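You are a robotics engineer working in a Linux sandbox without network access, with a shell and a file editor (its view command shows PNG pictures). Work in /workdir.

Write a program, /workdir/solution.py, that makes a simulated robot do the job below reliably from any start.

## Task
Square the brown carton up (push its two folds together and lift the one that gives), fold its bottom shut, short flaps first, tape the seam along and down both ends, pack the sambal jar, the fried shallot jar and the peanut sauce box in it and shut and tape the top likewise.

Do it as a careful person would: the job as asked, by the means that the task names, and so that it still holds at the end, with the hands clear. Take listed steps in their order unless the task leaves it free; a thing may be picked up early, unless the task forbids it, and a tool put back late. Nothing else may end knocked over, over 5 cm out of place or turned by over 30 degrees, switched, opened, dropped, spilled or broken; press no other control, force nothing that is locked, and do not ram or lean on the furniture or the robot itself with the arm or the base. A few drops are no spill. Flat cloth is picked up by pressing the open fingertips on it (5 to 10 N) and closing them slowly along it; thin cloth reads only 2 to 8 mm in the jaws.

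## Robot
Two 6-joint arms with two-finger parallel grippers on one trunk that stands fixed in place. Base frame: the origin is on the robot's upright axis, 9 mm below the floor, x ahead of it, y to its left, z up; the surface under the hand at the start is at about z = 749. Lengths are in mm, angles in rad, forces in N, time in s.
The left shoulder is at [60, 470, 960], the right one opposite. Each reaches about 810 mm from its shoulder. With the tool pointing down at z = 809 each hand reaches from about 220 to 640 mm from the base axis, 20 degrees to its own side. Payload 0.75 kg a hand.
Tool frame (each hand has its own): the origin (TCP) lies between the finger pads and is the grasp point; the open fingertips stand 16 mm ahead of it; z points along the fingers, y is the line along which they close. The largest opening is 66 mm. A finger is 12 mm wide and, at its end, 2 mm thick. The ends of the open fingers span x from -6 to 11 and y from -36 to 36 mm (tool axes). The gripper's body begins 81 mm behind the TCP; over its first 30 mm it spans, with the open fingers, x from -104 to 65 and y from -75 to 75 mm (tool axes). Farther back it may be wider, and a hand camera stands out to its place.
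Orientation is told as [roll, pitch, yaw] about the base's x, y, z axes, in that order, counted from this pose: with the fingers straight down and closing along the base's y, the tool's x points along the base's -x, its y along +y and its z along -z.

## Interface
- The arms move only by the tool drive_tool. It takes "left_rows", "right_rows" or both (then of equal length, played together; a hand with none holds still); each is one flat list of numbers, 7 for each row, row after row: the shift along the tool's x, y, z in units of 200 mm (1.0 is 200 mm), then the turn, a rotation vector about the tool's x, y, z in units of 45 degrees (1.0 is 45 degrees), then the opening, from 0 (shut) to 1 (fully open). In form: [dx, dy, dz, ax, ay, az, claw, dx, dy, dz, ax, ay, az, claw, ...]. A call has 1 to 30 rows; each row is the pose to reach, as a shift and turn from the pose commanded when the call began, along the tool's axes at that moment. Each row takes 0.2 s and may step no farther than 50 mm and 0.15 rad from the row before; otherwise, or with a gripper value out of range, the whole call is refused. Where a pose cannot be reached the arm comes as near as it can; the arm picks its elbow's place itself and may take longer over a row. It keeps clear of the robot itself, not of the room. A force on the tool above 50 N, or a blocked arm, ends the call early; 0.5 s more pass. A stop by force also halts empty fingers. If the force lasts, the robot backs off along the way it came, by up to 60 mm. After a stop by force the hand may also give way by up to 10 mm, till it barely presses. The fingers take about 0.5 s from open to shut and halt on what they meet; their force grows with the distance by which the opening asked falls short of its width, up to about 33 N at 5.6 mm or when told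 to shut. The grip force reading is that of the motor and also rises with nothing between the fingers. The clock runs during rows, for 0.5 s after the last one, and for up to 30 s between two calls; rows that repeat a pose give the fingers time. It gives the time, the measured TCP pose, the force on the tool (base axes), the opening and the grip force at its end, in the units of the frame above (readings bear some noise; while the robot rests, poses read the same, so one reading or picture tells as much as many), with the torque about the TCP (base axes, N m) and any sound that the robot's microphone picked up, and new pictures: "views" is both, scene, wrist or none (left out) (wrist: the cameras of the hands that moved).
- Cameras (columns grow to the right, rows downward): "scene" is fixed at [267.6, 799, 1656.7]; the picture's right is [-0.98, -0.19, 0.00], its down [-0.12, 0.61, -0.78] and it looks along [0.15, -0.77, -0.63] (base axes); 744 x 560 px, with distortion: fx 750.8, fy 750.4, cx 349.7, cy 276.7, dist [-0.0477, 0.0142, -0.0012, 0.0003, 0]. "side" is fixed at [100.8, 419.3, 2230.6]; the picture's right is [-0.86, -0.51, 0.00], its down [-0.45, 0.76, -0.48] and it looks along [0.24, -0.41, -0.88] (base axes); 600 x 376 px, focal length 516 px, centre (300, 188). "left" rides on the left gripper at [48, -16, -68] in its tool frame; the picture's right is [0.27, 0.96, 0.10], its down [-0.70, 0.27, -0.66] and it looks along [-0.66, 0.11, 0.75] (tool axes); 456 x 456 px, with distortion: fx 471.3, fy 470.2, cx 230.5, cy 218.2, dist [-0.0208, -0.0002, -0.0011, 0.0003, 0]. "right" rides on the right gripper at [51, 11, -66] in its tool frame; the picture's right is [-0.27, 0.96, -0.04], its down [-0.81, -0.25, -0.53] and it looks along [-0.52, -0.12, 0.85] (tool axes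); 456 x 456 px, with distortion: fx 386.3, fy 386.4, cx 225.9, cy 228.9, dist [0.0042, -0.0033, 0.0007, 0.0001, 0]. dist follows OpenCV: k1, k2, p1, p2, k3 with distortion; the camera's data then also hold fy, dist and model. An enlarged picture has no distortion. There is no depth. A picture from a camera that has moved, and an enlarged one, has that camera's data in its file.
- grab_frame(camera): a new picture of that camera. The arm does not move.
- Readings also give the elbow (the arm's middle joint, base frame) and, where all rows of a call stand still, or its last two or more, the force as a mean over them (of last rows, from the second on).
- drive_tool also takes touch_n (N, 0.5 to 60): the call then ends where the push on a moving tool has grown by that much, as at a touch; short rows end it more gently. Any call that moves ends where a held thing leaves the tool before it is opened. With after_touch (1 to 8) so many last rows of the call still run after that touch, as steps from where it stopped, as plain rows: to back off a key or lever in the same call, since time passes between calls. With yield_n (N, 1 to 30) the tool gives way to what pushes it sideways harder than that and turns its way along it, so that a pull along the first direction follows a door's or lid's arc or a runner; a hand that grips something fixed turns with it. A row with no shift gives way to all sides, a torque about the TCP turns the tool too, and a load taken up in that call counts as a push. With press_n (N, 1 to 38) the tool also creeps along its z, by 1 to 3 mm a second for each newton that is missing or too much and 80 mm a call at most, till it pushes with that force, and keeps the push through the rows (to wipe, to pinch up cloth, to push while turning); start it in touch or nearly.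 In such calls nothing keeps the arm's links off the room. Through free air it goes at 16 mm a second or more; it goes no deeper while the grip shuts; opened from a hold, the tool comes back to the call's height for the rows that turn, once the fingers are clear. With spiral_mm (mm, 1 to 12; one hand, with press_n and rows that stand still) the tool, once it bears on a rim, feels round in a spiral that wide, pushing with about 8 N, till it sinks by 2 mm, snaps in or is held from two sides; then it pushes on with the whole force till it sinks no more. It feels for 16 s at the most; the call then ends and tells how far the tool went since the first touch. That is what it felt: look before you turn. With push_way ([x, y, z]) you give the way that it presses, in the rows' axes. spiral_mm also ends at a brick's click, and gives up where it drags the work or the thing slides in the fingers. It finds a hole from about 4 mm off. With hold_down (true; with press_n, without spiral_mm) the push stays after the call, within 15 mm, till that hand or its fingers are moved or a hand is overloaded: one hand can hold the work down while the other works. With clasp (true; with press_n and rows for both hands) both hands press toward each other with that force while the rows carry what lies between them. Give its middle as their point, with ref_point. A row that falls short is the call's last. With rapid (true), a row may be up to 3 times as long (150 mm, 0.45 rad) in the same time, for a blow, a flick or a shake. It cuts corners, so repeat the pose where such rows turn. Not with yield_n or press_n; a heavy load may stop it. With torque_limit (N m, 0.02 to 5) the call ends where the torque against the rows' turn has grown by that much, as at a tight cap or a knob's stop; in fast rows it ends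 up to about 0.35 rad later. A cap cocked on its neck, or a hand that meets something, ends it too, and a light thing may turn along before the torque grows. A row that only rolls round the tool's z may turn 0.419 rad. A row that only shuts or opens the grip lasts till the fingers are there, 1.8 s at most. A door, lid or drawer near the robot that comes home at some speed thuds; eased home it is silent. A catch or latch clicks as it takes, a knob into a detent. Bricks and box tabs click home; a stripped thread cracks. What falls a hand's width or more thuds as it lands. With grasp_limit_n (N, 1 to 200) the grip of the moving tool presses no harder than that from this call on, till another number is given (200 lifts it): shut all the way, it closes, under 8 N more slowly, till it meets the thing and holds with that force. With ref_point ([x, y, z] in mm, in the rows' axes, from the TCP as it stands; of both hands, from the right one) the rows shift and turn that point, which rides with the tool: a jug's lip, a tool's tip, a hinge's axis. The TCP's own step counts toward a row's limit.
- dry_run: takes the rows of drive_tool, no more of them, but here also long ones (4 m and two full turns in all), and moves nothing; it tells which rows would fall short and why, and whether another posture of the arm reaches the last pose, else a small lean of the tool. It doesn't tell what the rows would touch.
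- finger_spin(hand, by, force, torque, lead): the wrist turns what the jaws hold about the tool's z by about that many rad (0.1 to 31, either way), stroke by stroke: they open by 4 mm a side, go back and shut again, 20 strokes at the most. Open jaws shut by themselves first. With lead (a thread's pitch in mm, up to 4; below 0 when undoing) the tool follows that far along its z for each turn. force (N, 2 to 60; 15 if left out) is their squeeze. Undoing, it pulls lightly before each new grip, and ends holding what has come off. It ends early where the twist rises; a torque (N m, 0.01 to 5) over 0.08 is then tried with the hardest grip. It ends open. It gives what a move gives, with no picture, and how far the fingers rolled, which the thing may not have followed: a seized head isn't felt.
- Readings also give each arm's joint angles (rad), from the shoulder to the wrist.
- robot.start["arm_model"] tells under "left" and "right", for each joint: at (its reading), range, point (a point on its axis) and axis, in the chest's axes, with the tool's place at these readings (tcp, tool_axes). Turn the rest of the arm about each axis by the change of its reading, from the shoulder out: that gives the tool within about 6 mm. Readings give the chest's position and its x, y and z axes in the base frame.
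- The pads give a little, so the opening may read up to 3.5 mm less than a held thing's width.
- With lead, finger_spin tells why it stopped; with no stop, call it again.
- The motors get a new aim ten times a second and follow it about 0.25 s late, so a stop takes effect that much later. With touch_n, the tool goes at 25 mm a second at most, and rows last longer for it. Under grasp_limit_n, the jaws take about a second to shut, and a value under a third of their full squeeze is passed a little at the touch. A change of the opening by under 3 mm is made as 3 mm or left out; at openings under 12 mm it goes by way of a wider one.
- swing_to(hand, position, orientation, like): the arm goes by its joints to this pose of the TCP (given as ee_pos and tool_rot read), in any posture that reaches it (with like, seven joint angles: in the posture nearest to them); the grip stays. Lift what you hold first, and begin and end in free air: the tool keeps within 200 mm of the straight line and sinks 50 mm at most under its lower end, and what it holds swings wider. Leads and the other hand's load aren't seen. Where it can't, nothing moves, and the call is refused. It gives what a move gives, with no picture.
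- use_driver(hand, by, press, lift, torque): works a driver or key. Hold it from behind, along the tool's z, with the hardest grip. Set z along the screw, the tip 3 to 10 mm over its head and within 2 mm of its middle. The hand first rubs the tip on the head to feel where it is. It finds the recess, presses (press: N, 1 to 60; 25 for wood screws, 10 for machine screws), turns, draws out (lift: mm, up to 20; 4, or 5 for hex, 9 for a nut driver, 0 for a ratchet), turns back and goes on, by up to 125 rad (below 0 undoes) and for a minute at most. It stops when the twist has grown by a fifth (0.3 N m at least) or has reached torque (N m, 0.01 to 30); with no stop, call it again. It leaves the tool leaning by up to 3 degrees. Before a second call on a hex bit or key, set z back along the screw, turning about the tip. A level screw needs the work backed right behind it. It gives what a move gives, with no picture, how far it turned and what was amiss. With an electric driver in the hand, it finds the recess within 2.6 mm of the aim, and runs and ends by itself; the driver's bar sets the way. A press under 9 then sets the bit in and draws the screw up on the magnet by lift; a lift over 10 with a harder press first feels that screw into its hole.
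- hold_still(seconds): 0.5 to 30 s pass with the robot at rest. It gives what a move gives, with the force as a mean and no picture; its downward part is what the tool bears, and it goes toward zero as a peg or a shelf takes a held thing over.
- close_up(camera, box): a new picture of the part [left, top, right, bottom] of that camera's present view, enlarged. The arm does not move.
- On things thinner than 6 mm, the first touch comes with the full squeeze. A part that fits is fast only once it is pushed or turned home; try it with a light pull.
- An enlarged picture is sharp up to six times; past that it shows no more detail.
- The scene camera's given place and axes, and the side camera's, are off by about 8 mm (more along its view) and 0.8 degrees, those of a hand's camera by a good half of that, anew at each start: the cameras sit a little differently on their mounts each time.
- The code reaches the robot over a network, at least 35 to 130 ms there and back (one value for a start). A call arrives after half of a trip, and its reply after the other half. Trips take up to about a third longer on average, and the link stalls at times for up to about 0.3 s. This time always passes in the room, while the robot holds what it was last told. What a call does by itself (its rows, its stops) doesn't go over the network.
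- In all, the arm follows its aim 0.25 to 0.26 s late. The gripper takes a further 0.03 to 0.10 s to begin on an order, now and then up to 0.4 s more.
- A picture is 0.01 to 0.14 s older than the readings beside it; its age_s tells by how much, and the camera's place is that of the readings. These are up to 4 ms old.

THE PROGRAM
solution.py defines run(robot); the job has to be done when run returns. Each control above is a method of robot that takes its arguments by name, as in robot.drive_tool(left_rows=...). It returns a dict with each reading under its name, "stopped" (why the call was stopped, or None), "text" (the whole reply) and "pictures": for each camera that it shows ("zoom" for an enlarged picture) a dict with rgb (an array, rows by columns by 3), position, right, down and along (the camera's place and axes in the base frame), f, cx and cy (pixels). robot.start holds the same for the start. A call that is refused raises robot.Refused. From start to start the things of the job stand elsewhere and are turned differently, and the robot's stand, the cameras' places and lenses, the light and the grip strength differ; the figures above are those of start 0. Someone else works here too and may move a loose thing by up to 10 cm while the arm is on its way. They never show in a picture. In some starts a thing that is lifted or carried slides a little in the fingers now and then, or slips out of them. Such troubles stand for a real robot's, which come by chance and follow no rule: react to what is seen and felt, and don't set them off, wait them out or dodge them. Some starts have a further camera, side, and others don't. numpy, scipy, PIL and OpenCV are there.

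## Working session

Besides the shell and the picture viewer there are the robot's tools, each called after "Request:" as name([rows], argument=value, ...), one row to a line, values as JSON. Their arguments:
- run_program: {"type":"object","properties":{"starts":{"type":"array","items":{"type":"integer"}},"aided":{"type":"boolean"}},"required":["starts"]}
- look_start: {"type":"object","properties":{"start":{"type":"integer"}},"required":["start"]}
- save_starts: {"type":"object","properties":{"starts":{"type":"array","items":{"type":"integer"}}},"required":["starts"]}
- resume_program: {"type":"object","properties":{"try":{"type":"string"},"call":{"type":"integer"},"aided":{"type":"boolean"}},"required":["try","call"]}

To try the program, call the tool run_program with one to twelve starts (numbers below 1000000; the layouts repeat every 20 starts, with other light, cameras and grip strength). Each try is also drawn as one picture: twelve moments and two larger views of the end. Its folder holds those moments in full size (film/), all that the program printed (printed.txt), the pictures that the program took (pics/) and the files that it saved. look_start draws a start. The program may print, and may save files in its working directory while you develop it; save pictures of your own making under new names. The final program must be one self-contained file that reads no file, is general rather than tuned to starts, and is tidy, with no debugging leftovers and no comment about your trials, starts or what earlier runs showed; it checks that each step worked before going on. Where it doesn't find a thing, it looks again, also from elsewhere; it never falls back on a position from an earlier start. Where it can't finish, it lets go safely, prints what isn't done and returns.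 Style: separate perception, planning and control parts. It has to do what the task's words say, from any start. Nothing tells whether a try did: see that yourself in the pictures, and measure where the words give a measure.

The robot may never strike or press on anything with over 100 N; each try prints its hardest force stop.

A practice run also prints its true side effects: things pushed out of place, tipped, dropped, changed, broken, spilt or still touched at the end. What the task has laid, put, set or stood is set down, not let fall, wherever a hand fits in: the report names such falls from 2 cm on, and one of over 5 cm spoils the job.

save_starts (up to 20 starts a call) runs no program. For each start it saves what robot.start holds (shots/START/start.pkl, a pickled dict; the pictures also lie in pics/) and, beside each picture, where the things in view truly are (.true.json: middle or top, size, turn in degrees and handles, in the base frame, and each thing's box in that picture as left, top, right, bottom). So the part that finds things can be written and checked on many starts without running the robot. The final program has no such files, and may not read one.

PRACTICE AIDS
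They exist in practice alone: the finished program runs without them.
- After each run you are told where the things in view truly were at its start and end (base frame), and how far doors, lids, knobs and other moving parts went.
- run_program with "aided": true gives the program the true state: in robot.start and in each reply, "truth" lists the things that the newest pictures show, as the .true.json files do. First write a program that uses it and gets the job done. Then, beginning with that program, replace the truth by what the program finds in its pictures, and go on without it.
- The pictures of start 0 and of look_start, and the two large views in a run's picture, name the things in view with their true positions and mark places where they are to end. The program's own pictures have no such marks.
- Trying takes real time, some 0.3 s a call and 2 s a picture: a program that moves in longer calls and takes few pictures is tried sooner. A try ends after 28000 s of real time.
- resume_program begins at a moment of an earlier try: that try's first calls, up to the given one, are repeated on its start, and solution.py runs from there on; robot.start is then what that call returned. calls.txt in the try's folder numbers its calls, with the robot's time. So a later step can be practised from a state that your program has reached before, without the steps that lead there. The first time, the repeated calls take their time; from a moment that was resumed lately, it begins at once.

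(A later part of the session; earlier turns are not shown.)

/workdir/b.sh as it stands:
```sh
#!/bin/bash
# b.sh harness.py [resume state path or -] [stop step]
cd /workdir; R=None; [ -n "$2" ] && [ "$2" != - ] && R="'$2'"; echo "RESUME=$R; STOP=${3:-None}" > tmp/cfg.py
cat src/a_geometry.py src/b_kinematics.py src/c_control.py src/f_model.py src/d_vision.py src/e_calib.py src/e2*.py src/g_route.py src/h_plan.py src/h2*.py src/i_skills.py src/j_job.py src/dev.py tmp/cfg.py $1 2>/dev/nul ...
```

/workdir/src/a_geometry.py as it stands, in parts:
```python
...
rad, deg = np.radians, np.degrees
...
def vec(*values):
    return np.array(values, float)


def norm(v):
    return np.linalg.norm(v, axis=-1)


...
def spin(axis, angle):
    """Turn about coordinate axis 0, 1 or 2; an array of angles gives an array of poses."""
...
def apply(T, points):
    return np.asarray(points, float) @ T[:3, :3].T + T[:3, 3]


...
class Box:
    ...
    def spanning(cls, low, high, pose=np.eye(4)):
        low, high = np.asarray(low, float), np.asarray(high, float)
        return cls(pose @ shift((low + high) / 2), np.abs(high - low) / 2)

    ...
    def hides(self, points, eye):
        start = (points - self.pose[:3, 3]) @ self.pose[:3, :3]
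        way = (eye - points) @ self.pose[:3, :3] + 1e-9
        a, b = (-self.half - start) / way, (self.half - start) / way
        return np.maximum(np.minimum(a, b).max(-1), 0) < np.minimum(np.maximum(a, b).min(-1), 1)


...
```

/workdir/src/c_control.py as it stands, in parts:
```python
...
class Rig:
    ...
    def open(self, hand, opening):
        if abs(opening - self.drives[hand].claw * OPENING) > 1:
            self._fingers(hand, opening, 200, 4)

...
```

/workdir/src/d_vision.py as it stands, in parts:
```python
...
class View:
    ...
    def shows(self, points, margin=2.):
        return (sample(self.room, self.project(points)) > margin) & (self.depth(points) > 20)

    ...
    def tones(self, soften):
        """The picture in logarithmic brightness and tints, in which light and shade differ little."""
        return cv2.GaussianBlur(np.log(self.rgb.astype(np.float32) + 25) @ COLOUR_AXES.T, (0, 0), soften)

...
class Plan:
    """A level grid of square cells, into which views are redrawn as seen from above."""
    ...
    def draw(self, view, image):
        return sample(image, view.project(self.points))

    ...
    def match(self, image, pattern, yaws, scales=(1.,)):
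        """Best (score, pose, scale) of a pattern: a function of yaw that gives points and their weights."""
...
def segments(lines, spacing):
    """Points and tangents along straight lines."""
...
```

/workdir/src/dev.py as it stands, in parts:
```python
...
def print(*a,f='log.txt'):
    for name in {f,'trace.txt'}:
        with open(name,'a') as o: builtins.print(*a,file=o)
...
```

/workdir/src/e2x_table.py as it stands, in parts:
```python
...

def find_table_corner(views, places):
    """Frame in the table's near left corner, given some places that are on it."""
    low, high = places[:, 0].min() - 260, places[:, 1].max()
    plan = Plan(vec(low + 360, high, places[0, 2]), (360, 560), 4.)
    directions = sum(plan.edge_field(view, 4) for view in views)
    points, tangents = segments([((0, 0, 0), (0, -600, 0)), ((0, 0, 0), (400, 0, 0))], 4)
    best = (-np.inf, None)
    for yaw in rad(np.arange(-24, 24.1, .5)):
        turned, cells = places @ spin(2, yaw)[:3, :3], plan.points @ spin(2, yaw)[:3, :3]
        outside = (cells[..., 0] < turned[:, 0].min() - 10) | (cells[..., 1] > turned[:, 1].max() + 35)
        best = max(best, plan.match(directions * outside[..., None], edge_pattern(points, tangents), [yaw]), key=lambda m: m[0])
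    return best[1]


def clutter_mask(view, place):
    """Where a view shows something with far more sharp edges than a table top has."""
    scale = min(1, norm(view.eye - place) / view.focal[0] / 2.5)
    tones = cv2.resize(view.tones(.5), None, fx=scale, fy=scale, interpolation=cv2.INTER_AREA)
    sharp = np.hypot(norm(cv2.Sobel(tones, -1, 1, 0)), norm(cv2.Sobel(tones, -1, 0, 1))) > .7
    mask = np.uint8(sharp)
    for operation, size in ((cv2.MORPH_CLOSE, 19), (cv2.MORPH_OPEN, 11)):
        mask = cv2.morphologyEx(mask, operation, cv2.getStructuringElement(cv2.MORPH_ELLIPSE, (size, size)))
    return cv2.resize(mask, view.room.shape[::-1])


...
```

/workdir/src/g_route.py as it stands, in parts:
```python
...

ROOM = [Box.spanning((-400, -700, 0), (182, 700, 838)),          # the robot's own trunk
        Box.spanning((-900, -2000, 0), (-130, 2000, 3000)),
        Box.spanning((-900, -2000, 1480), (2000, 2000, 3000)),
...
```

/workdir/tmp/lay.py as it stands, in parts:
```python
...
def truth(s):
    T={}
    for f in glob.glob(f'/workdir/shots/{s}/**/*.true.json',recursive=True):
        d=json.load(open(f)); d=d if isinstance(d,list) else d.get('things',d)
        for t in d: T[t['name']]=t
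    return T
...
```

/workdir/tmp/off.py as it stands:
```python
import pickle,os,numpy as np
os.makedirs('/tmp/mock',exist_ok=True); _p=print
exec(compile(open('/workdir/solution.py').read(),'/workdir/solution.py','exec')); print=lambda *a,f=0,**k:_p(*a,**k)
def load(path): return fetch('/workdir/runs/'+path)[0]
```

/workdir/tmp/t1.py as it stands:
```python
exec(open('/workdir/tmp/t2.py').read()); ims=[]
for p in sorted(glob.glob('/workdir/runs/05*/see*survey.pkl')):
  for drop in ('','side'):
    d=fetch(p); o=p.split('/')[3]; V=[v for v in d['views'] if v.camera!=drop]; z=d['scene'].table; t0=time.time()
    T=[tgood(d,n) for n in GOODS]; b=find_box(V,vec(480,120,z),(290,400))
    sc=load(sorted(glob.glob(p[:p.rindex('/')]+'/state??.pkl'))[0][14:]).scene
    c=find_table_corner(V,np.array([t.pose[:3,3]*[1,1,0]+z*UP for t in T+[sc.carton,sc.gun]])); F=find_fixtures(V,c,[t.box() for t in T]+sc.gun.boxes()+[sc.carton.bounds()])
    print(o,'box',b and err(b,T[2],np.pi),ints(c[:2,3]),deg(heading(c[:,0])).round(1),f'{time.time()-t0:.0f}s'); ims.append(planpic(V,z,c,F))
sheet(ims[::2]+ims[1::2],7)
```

```bash
cd /workdir && cat tmp/t2.py && cat old/e4.py | head -60 && ls runs | tail -12 && nproc
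```

```text
exec(open('/workdir/tmp/off.py').read()); import glob
def tgood(d,n):
    t=d['truth'][n]; return Good(n,d['off']@planar(*t['centre'][:2],t['foot_top_z'][0],rad(t['yaw'])*('box' in n)),vec(*t['size']),'jar' in n)
def tgun(d):
    t=d['truth']['red tape gun']; return Gun(d['off']@planar(*t['centre'][:2],t['foot_top_z'][0],rad(t['yaw'])))
def err(a,b,per=2*np.pi): return f"({a.pose[0,3]-b.pose[0,3]:.1f},{a.pose[1,3]-b.pose[1,3]:.1f},{deg(wrap(heading(a.pose[:,0])-heading(b.pose[:,0]),per)):.1f})"
def crop(v,things,size=300,others=()):
    W=[Wire(t) for t in things]; px=v.project(W[0].points); lo,hi=px.min(0),px.max(0); c=(lo+hi)/2; h=(hi-lo).max()*.62; k=size/(2*h)
    im=cv2.warpAffine(v.rgb[...,::-1].copy(),np.array([[k,0,size/2-k*c[0]],[0,k,size/2-k*c[1]]]),(size,size),flags=cv2.INTER_CUBIC)
    for w,col in zip(W,((255,0,0),(0,255,0))):
        for a in (v.project(w.points[w.seen(v,others)&v.shows(w.points)])-c)*k+size/2: cv2.circle(im,tuple(np.round(a).astype(int)),1,col,-1)
    return im
def sheet(ims,cols,name='/workdir/tmp/v.png'):
    ims=ims+[0*ims[0]]*(-len(ims)%cols); cv2.imwrite(name,np.vstack([np.hstack(ims[i:i+cols]) for i in range(0,len(ims),cols)]))
def tcart(d):
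    K=d['true']; K=replace(K,pose=d['off']@K.pose); b=K.base(d['scene'].table)
    return Carton.lying(b,K.skew) if K.pose[2,2]<.7 else Carton(b@shift(0,0,50 if K.pose[2,3]-b[2,3]<80 else Carton.RIM),K.flaps,K.skew)
def planpic(V,z,corner,boxes,cell=3.):
    plan=Plan(vec(500,-150,z),(350,800),cell); st=np.array([np.where(v.shows(plan.points)[...,None],plan.draw(v,v.rgb).astype(float),np.nan) for v in V])
    import warnings; warnings.simplefilter('ignore'); im=np.nan_to_num(np.nanmean(st,0)).astype(np.uint8)[...,::-1].copy()
    px=lambda P:np.int32((np.array(P)[:,:2]-plan.points[0,0,:2])/cell)
    cv2.polylines(im,[px(apply(corner,[(600,0,0),(0,0,0),(0,-1300,0)]))],False,(0,255,0))
    for b in boxes: cv2.polylines(im,[px(b.corners()[[0,2,6,4]])],True,(255,0,0)); cv2.putText(im,str(int(b.half[2])),tuple(px([b.pose[:3,3]])[0]),0,.4,(255,0,0))
    return im
def run(robot):
    robot=Tap(robot); rig=Rig(robot); cams=Cameras(rig,robot.start); t0=time.time()
    unknown=[Box.spanning((150,-1200,0),(1500,900,850)),Box.spanning((620,-800,0),(1500,400,1040)),Box.spanning((700,-1200,0),(1500,900,2040))]
    home={h:rig.arms[h].joints(frame(TOOL_DOWN,(300,s*640,1060))) for h,s in zip(HANDS,(1,-1))}
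    def go(h,q): rig.play({h:Space(rig,h,unknown).route(rig.drives[h].goal,q)},220)
    for h in HANDS: go(h,home[h]); arms(rig,h)
    views=[cams.take(c) for c in cams.wide]
    poses=[find_blank(v,741) for v in views]; tb=true_blank(robot.truth)
    for p in poses: print('found',None if p is None else (p[:3,3]-tb[:3,3],deg(heading(p[:,0])-heading(tb[:,0]))),time.time()-t0)
    pose=[p for p in poses if p is not None][0]
    views=[cams.enlarge(c,pose[:3,3],260) for c in cams.wide]
    for h in HANDS:
        vp=viewpoints(cams,Space(rig,h,unknown),pose[:3,3],(330,560),60,steepest=-.55); print(h,len(vp),time.time()-t0)
        for q in most_varied(vp,7,home[h]):
            go(h,q); arms(rig,h); views.append(cams.take(h,6))
        n=robot.n; rig.settle(h); print('settle',robot.n-n); arms(rig,h)
        go(h,home[h])
    print(time.time()-t0)
    pose,good=calibrate(cams,views,pose); print(time.time()-t0,len(good),len(views))
    print('pose',pose[:3,3]-tb[:3,3],deg(heading(pose[:,0])-heading(tb[:,0])))
    for h in HANDS: e=rig.arms[h].error; print(h,deg(e[:6]),e[6:9],deg(e[9:12]),e[12:15],deg(e[15:18]),e[18:20],deg(e[20:]))
    print([(v.camera,*np.round(BLANK.agreement(cams.place(v),pose),2).tolist()) for v in views])
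    for i,v in enumerate(views): save_view(v,f'v{i:02}',[apply(pose,BLANK.points)])
048_start11
049_start11
050_start11
051_start11
052_start11
053_start11
054_start0
054_start12
054_start14
054_start3
054_start8
054_start9
2
```

```bash
cd /workdir && cat src/b_kinematics.py
```

```text
# ======================================================================================
# Kinematics
# ======================================================================================

TOOL_DOWN = np.diag([-1., 1., -1.])
FINGERTIP = 16.
OPENING = 66.


def tips_at(point, R):
    """Tool pose that puts the point between the fingertips at a place."""
    return frame(R, point - FINGERTIP * R[:, 2])


class Arm:
    """One arm's geometry: as its motors tell it, and as it truly is once calibrated."""

    UPPER = vec(60, 0, 300)
    FORE, HAND = 300., 200.
    # Expected size of each error: joint zeros, base shift and turn, camera mount shift and
    # turn, link lengths, link skews.
    ERROR_SCALE = np.r_[.04, .012, .012, .08, .04, .06, 3, 3, 3, .008, .008, .004,
                        4, 4, 4, .008, .008, .001, 1, 1, .003, .003, .005, .003]
    # Lag of each joint behind its command in degrees: friction, its growth for each N m of
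    # load, and the sag for each N m.
    FRICTION = rad([.28, .19, .44, .17, .14, .27])
    LOAD_FRICTION = rad([0, .072, 0, 0, 0, 0])
    SAG = rad([0, .155, .16, .61, .5, 3.])
    STIFFNESS = vec(56, 300, 260, 80, 60, 18)      # N m for each rad

    def __init__(self, hand, start):
        model = start["arm_model"][hand]
        self.hand = hand
        self.shoulder = vec(*start["chest position"]) + model["point"][1]
        self.sign = vec(-1, 1, 1, -1, 1, -1) if hand == "left" else np.ones(6)
        self.low, self.high = np.delete(model["range"], 2, 0).T
        self.camera_place = apply(inv(self.read_pose(start)), start["pictures"][hand]["position"])
        self.set_error(np.zeros(len(self.ERROR_SCALE)))
        self.ideal = self.fixed

    def set_error(self, e):
        self.error = e
        self.mount = nudge(e[12:18])
        self.fixed = [shift(self.shoulder) @ nudge(e[6:12]),
                      spin(0, e[20]),
                      shift(self.UPPER + e[18] * UP) @ spin(0, e[21]) @ spin(1, -np.pi / 2),
                      spin(2, e[22]) @ shift(self.FORE + e[19], 0, 0),
                      spin(2, e[23]),
                      shift(self.HAND, 0, 0) @ spin(1, np.pi / 2)]

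    def read_pose(self, reading):
        R = Rotation.from_euler("xyz", reading[self.hand + "_tool_rot"]).as_matrix()
        return frame(R @ TOOL_DOWN, reading[self.hand + "_ee_pos"])

    def read_joints(self, reading):
        return self.ideal_joints(self.read_pose(reading), np.delete(reading[self.hand + "_joint angles"], 2) * self.sign)

    def ideal_joints(self, read_pose, rough):
        """Joint readings refined by the pose reading, which bears less noise."""
        fine = self._joints(shift(-self.shoulder) @ read_pose, rough)
        return fine if fine is not None and np.abs(fine - rough).max() < .012 else rough

    def links(self, q, ideal=False):
        """Frames of the six links, the tool's last, for one set of joint readings or many."""
        q = np.asarray(q) + (0 if ideal else self.error[:6])
        T, frames = np.eye(4), []
        for i, (fixed, axis) in enumerate(zip(self.ideal if ideal else self.fixed, (2, 1, 1, 0, 1, 2))):
            T = T @ fixed @ spin(axis, q[..., i])
            frames.append(T)
        return frames

    def tool(self, q, ideal=False):
        return self.links(q, ideal)[-1]

    def _joints(self, T, near):
        wrist = T[:3, 3] - self.HAND * T[:3, 2]
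        out, upper = np.hypot(*wrist[:2]), norm(self.UPPER)
        cos = (wrist @ wrist - upper ** 2 - self.FORE ** 2) / (2 * upper * self.FORE)
        if abs(cos) > 1:
            return None
        bend, crank = np.arccos(cos), np.arctan2(self.UPPER[0], self.UPPER[2])
        slope = np.arctan2(out, wrist[2]) - np.arctan2(self.FORE * np.sin(bend), upper + self.FORE * cos)
        M = (spin(2, heading(wrist)) @ spin(1, slope + bend - np.pi / 2))[:3, :3].T @ T[:3, :3]
        q = vec(heading(wrist), slope - crank, bend + crank, np.arctan2(M[1, 2], -M[2, 2]),
                np.arccos(np.clip(M[0, 2], -1, 1)), np.arctan2(M[0, 1], -M[0, 0]))
        if near is None:
            return q
        return near + min(wrap(q - near), wrap(self.flipped(q) - near), key=lambda d: np.abs(d).sum())

    def joints(self, T, near=None):
        """Joint readings at which the tool truly has this pose, or None."""
        zero, wish, base = self.error[:6], T, inv(self.fixed[0])
        for _ in range(2):
            q = self._joints(base @ wish, None if near is None else near + zero)
            if q is None:
                return None
            near = q - zero
            wish = T @ inv(self.tool(near)) @ wish
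        return near if self.leeway(near) > 0 else None

    def postures(self, T):
        """The joint readings for a pose with the wrist bent either way, as far as they can be reached."""
        q = self._joints(inv(self.fixed[0]) @ T, None)
        if q is None:
            return []
        found = (self.joints(T, wrap(near - self.error[:6])) for near in (q, self.flipped(q)))
        return [q for q in found if q is not None]

    @staticmethod
    def flipped(q):
        return q * [1, 1, 1, 1, -1, 1] + [0, 0, 0, np.pi, 0, np.pi]

    def leeway(self, q):
        """How far (rad) a posture is from the joints' ends, a stretched arm and a straight wrist."""
        ends = np.minimum(q - self.low, self.high - q).min(-1) - .02
        return np.minimum(ends, np.minimum(q[..., 2] - .36, np.abs(q[..., 4]) - .1))

    def unfolded(self, q):
        """Whether the hand stays well away from its own arm's base and upper arm."""
        frames = self.links(q)
        hand = frames[5][..., :3, 3] - 60 * frames[5][..., :3, 2]
        column = [self.shoulder - 90 * UP, self.shoulder, (self.shoulder + frames[2][..., :3, 3]) / 2]
        return np.min([norm(hand - point) for point in column], 0) > 175

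    def follow(self, q, poses, step=8.):
        """Joint path from a posture along straight lines through these poses, or None."""
        path, here = [q], self.tool(q)
        for there in poses:
            distance, angle = gap(here, there)
            count = int(max(distance, angle * 150) / step) + 1
            for i in range(1, count + 1):
                q = self.joints(blend(here, there, i / count), path[-1])
                if q is None or np.abs(q - path[-1]).max() > .2 + step / 40:
                    return None
                path.append(q)
            here = there

    def levers(self, q, point):
        """How far (m) a point of the tool goes along the base's axes for each rad of each joint."""
        frames = self.links(q)
        place = apply(frames[5], point)
        return np.array([np.cross(T[:3, axis], place - T[:3, 3]) for T, axis in zip(frames, (2, 1, 1, 0, 1, 2))]) / 1000

    def weight_torque(self, q, load=(0., (0, 0, 0))):
        """Torque (N m) that the arm's weight and a load (kg, place on the tool) put on each joint."""
        frames = self.links(q)
        parts = [(1, .8, .65 * self.UPPER), (2, .8, (self.FORE / 2, 0, 0)), (5, .85, (0, 0, -110)), (5, *load)]
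        torque = np.zeros(6)
        for link, mass, place in parts:
            place = apply(frames[link], place)
            for i, axis in enumerate((2, 1, 1, 0, 1, 2)[:link + 1]):
                lever, pivot = place - frames[i][:3, 3], frames[i][:3, axis]
                torque[i] += 9.81e-3 * mass * (lever[0] * pivot[1] - lever[1] * pivot[0])
        return torque

    def parts(self, opening):
        """The arm's convex parts, each as its link and its spheres."""
        parts = [(1, beads((0, 0, 0, 55), (0, 0, 300, 40), 7)),
                 (2, beads((-30, 0, 0, 55), (50, 0, 0, 52), 3)),
                 (2, beads((80, 0, 0, 32), (300, 0, 0, 30), 9)),
                 (4, beads((25, 0, 5, 28), (60, 0, 12, 31), 3)),
                 (5, beads((-12, 0, -140, 30), (-12, 0, -115, 30), 2)),
                 (5, np.r_[beads((-50, 0, -125, 14), (-62, 0, -125, 14), 2),
                           *[beads((-78, y, -122, 19), (-98, y, -113, 18), 2) for y in (-11, 11)]]),
                 (5, np.r_[*[beads((x, -64, -86, 14), (x, 64, -86, 14), 11) for x in (-8, 8)]]),
                 (5, beads((22, 0, -88, 10), (*(self.camera_place + [3, 0, -11]), 15), 3))]
        for side in (-1, 1):
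            y = side * opening / 2
            parts.append((5, np.r_[*[np.r_[beads((4 * e, y + 1.5 * side, 14, 2), (13 * e, y + 14 * side, -36, 9), 9),
                                           beads((18 * e, y + 16 * side, -50, 10), (10 * e, y + 16 * side, -66, 10), 2)]
                                     for e in (-1, 1)]]))
        return parts

    def spheres(self, q, opening, held=None):
        """Centres (for each posture) and radii of spheres that cover the arm and what it holds."""
        frames = self.links(np.atleast_2d(q))
        parts = self.parts(opening) + ([] if held is None else [(5, held)])
        centres = [s[:, :3] @ frames[link][:, :3, :3].transpose(0, 2, 1) + frames[link][:, None, :3, 3]
                   for link, s in parts]
        return np.concatenate(centres, 1), np.concatenate([s[:, 3] for _, s in parts])
```

```bash
cd /workdir && cat tmp/lay.py | head -20; cat mont.py; python3 - <<'E'
import sys; sys.path.insert(0,'tmp')
from lay import truth
import numpy as np
for k in range(20):
    T=truth(k); o=f'{k:2} '
    for n in ('checked tea towel','carton leaflet'):
        if n in T: t=T[n]; o+=f"{n[-6:]} {np.round(t['centre'][:2]).astype(int)} {np.round(t['size']).astype(int)} {t['yaw']:.0f} | "
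    o+=' '.join(f"{n[:4]}{np.round(T[n]['centre'][:2]).astype(int)}" for n in('fried shallot jar','sambal jar','peanut sauce box','red tape gun') if n in T)
    print(o, [n for n in T if not n.startswith('brown') and n not in('checked tea towel','carton leaflet','fried shallot jar','sambal jar','peanut sauce box','red tape gun')])
E
```

```text
import json,glob,numpy as np,cv2
def truth(s):
    T={}
    for f in glob.glob(f'/workdir/shots/{s}/**/*.true.json',recursive=True):
        d=json.load(open(f)); d=d if isinstance(d,list) else d.get('things',d)
        for t in d: T[t['name']]=t
    return T
if __name__=='__main__':
    S=.26; W,H=int(1500*S),int(850*S); ims=[]
    px=lambda p:(int((700-p[1])*S),int((900-p[0])*S))
    for s in range(20):
        T=truth(s); im=np.full((H,W,3),255,np.uint8)
        def rect(c,yaw,a,b,col,off=0):
            u=np.array([np.cos(yaw),np.sin(yaw)]);v=np.array([-u[1],u[0]]);c=np.array(c[:2])+off*u
            cv2.polylines(im,[np.array([px(c+i*a/2*u+j*b/2*v) for i,j in((1,1),(1,-1),(-1,-1),(-1,1))])],True,col,1,cv2.LINE_AA)
        for y in(470,-470): cv2.circle(im,px((60,y)),int(590*S),(210,210,210),1); cv2.circle(im,px((60,y)),4,(0,0,0),-1)
        cv2.line(im,px((175,700)),px((175,-800)),(150,150,150))
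        for n,t in T.items():
            if n=='brown carton': rect(t['centre'],np.radians(t['yaw']),341,238,(0,90,170),70); rect(t['centre'],np.radians(t['yaw']),200,96,(0,90,170))
            elif 'jar' in n: cv2.circle(im,px(t['centre']),int(27*S),(0,0,220) if 'samb' in n else (0,190,220),-1)
import sys,glob
from PIL import Image, ImageDraw
def mont(files,out,cols=3,w=None):
    ims=[Image.open(f).convert('RGB') for f in files]
    if w: ims=[i.resize((w,int(i.height*w/i.width))) for i in ims]
    W=max(i.width for i in ims);H=max(i.height for i in ims)
    rows=(len(ims)+cols-1)//cols
    m=Image.new('RGB',(W*cols,H*rows))
    for k,(i,f) in enumerate(zip(ims,files)):
        ImageDraw.Draw(i).text((3,3),f.split('/')[-1],fill=(255,255,0))
        m.paste(i,((k%cols)*W,(k//cols)*H))
    m.save(out)
if __name__=='__main__':
    mont(sys.argv[4:],sys.argv[1],int(sys.argv[2]),int(sys.argv[3]))
 0 frie[437  -6] samb[459  84] pean[567  11] []
 1 frie[419 230] samb[399 157] pean[544 101] []
 2 eaflet [ 727 -277] [420 193 265] -97 | frie[344  40] samb[372 133] pean[462  79] red [ 331 -580] []Traceback (most recent call last):
  File "<stdin>", line 7, in <module>
KeyError: 'size'
```

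```bash
cd /workdir && python3 mont.py tmp/v.png 5 380 $(for k in $(seq 0 19); do ls shots/$k/pics/*scene*.png; done)
```

```text
(no output)
```

View /workdir/tmp/v.png

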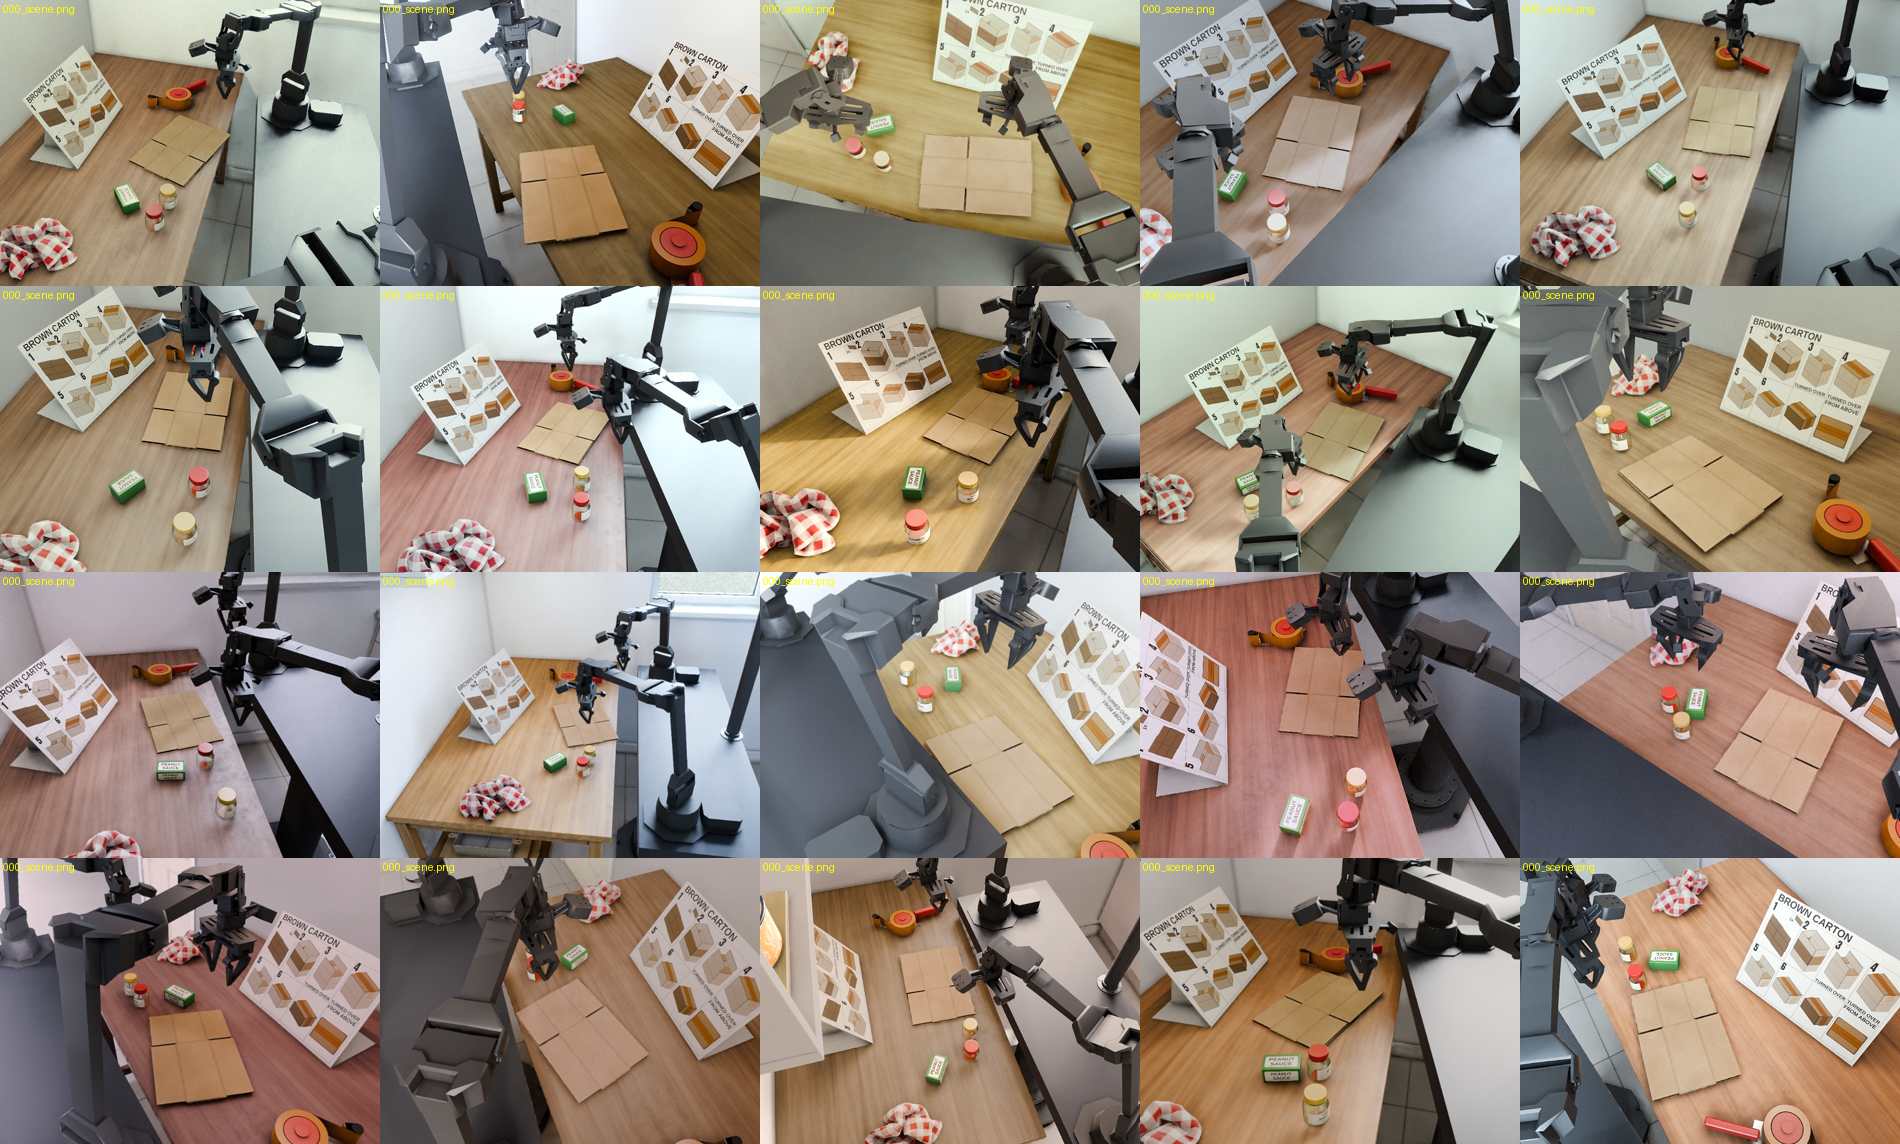

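```bash
cd /workdir && python3 - <<'E'
import re
p='src/e2x_table.py'; s=open(p).read()
a=s.index('def find_table_corner'); b=s.index('def clutter_mask')
s=s[:a]+'''def find_table_corner(views, places):
    """Frame in the table's near left corner, where its wood ends, given some places that are on it."""
    plan, warming = Plan(vec(places[:, 0].min() + 100, places[:, 1].max(), places[0, 2]), (380, 600), 4.), 0
    for view in views:
        shown = view.shows(plan.points) & ~TRUNK.hides(plan.points, view.eye)
        warmth = cv2.GaussianBlur(plan.draw(view, view.tones(1) @ np.float32([0, .5, 1])), (0, 0), 1)
        slope = np.dstack(np.gradient(warmth)[::-1]) * cv2.erode(np.uint8(shown), np.ones((7, 7)))[..., None]
        warming = warming + slope / np.maximum(norm(slope), .04)[..., None]
    points, tangents = segments([((0, 0, 0), (0, -700, 0)), ((400, 0, 0), (0, 0, 0))], 4)

    def inward(yaw):
        return apply(spin(2, yaw), points), apply(spin(2, yaw + np.pi / 2), tangents)[:, :2]

    matches = []
    for yaw in rad(np.arange(-24, 24.1, 1)):
        turned, cells = places @ spin(2, yaw)[:3, :3], plan.points @ spin(2, yaw)[:3, :3]
        outside = (cells[..., 0] < turned[:, 0].min() - 10) | (cells[..., 1] > turned[:, 1].max() + 35)
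        matches.append(plan.match(warming * outside[..., None], inward, [yaw]))
    return max(matches, key=lambda match: match[0])[1]


'''+s[b:]
open(p,'w').write(s)
p='src/g_route.py'; s=open(p).read()
s=s.replace('''ROOM = [Box.spanning((-400, -700, 0), (182, 700, 838)),          # the robot's own trunk
''','''TRUNK = Box.spanning((-400, -700, 0), (182, 700, 838))
ROOM = [TRUNK,
''')
open(p,'w').write(s)
E
./b.sh exp/stub.py && python3 tmp/t1.py
```

```text
051_start11 box (0.1,-0.4,-0.5) (256,538) 1.0 2s
051_start11 box (0.1,-0.5,-0.7) (256,538) 1.0 2s
054_start0 box (-1.8,1.5,0.3) (361,393) -5.0 2s
054_start0 box (-1.7,0.9,-0.2) (361,401) -5.0 2s
054_start12 box (-1.4,-2.4,0.4) (222,340) -6.0 2s
054_start12 box (-1.4,-2.2,0.4) (226,340) -7.0 2s
054_start14 box (-1.4,-0.0,-0.3) (203,493) -1.0 2s
054_start14 box (-1.5,0.1,-0.2) (207,497) -2.0 2s
054_start3 box (-0.6,-0.9,0.2) (233,590) 9.0 2s
054_start3 box (-0.8,-1.1,0.3) (233,590) 9.0 2s
054_start8 box (0.3,0.4,-0.7) (330,155) -10.0 2s
054_start8 box (0.2,0.6,-0.6) (330,155) -10.0 2s
054_start9 box (-2.8,-1.4,0.4) (390,324) -10.0 2s
054_start9 box (-2.6,-1.2,0.3) (390,324) -10.0 2s
```

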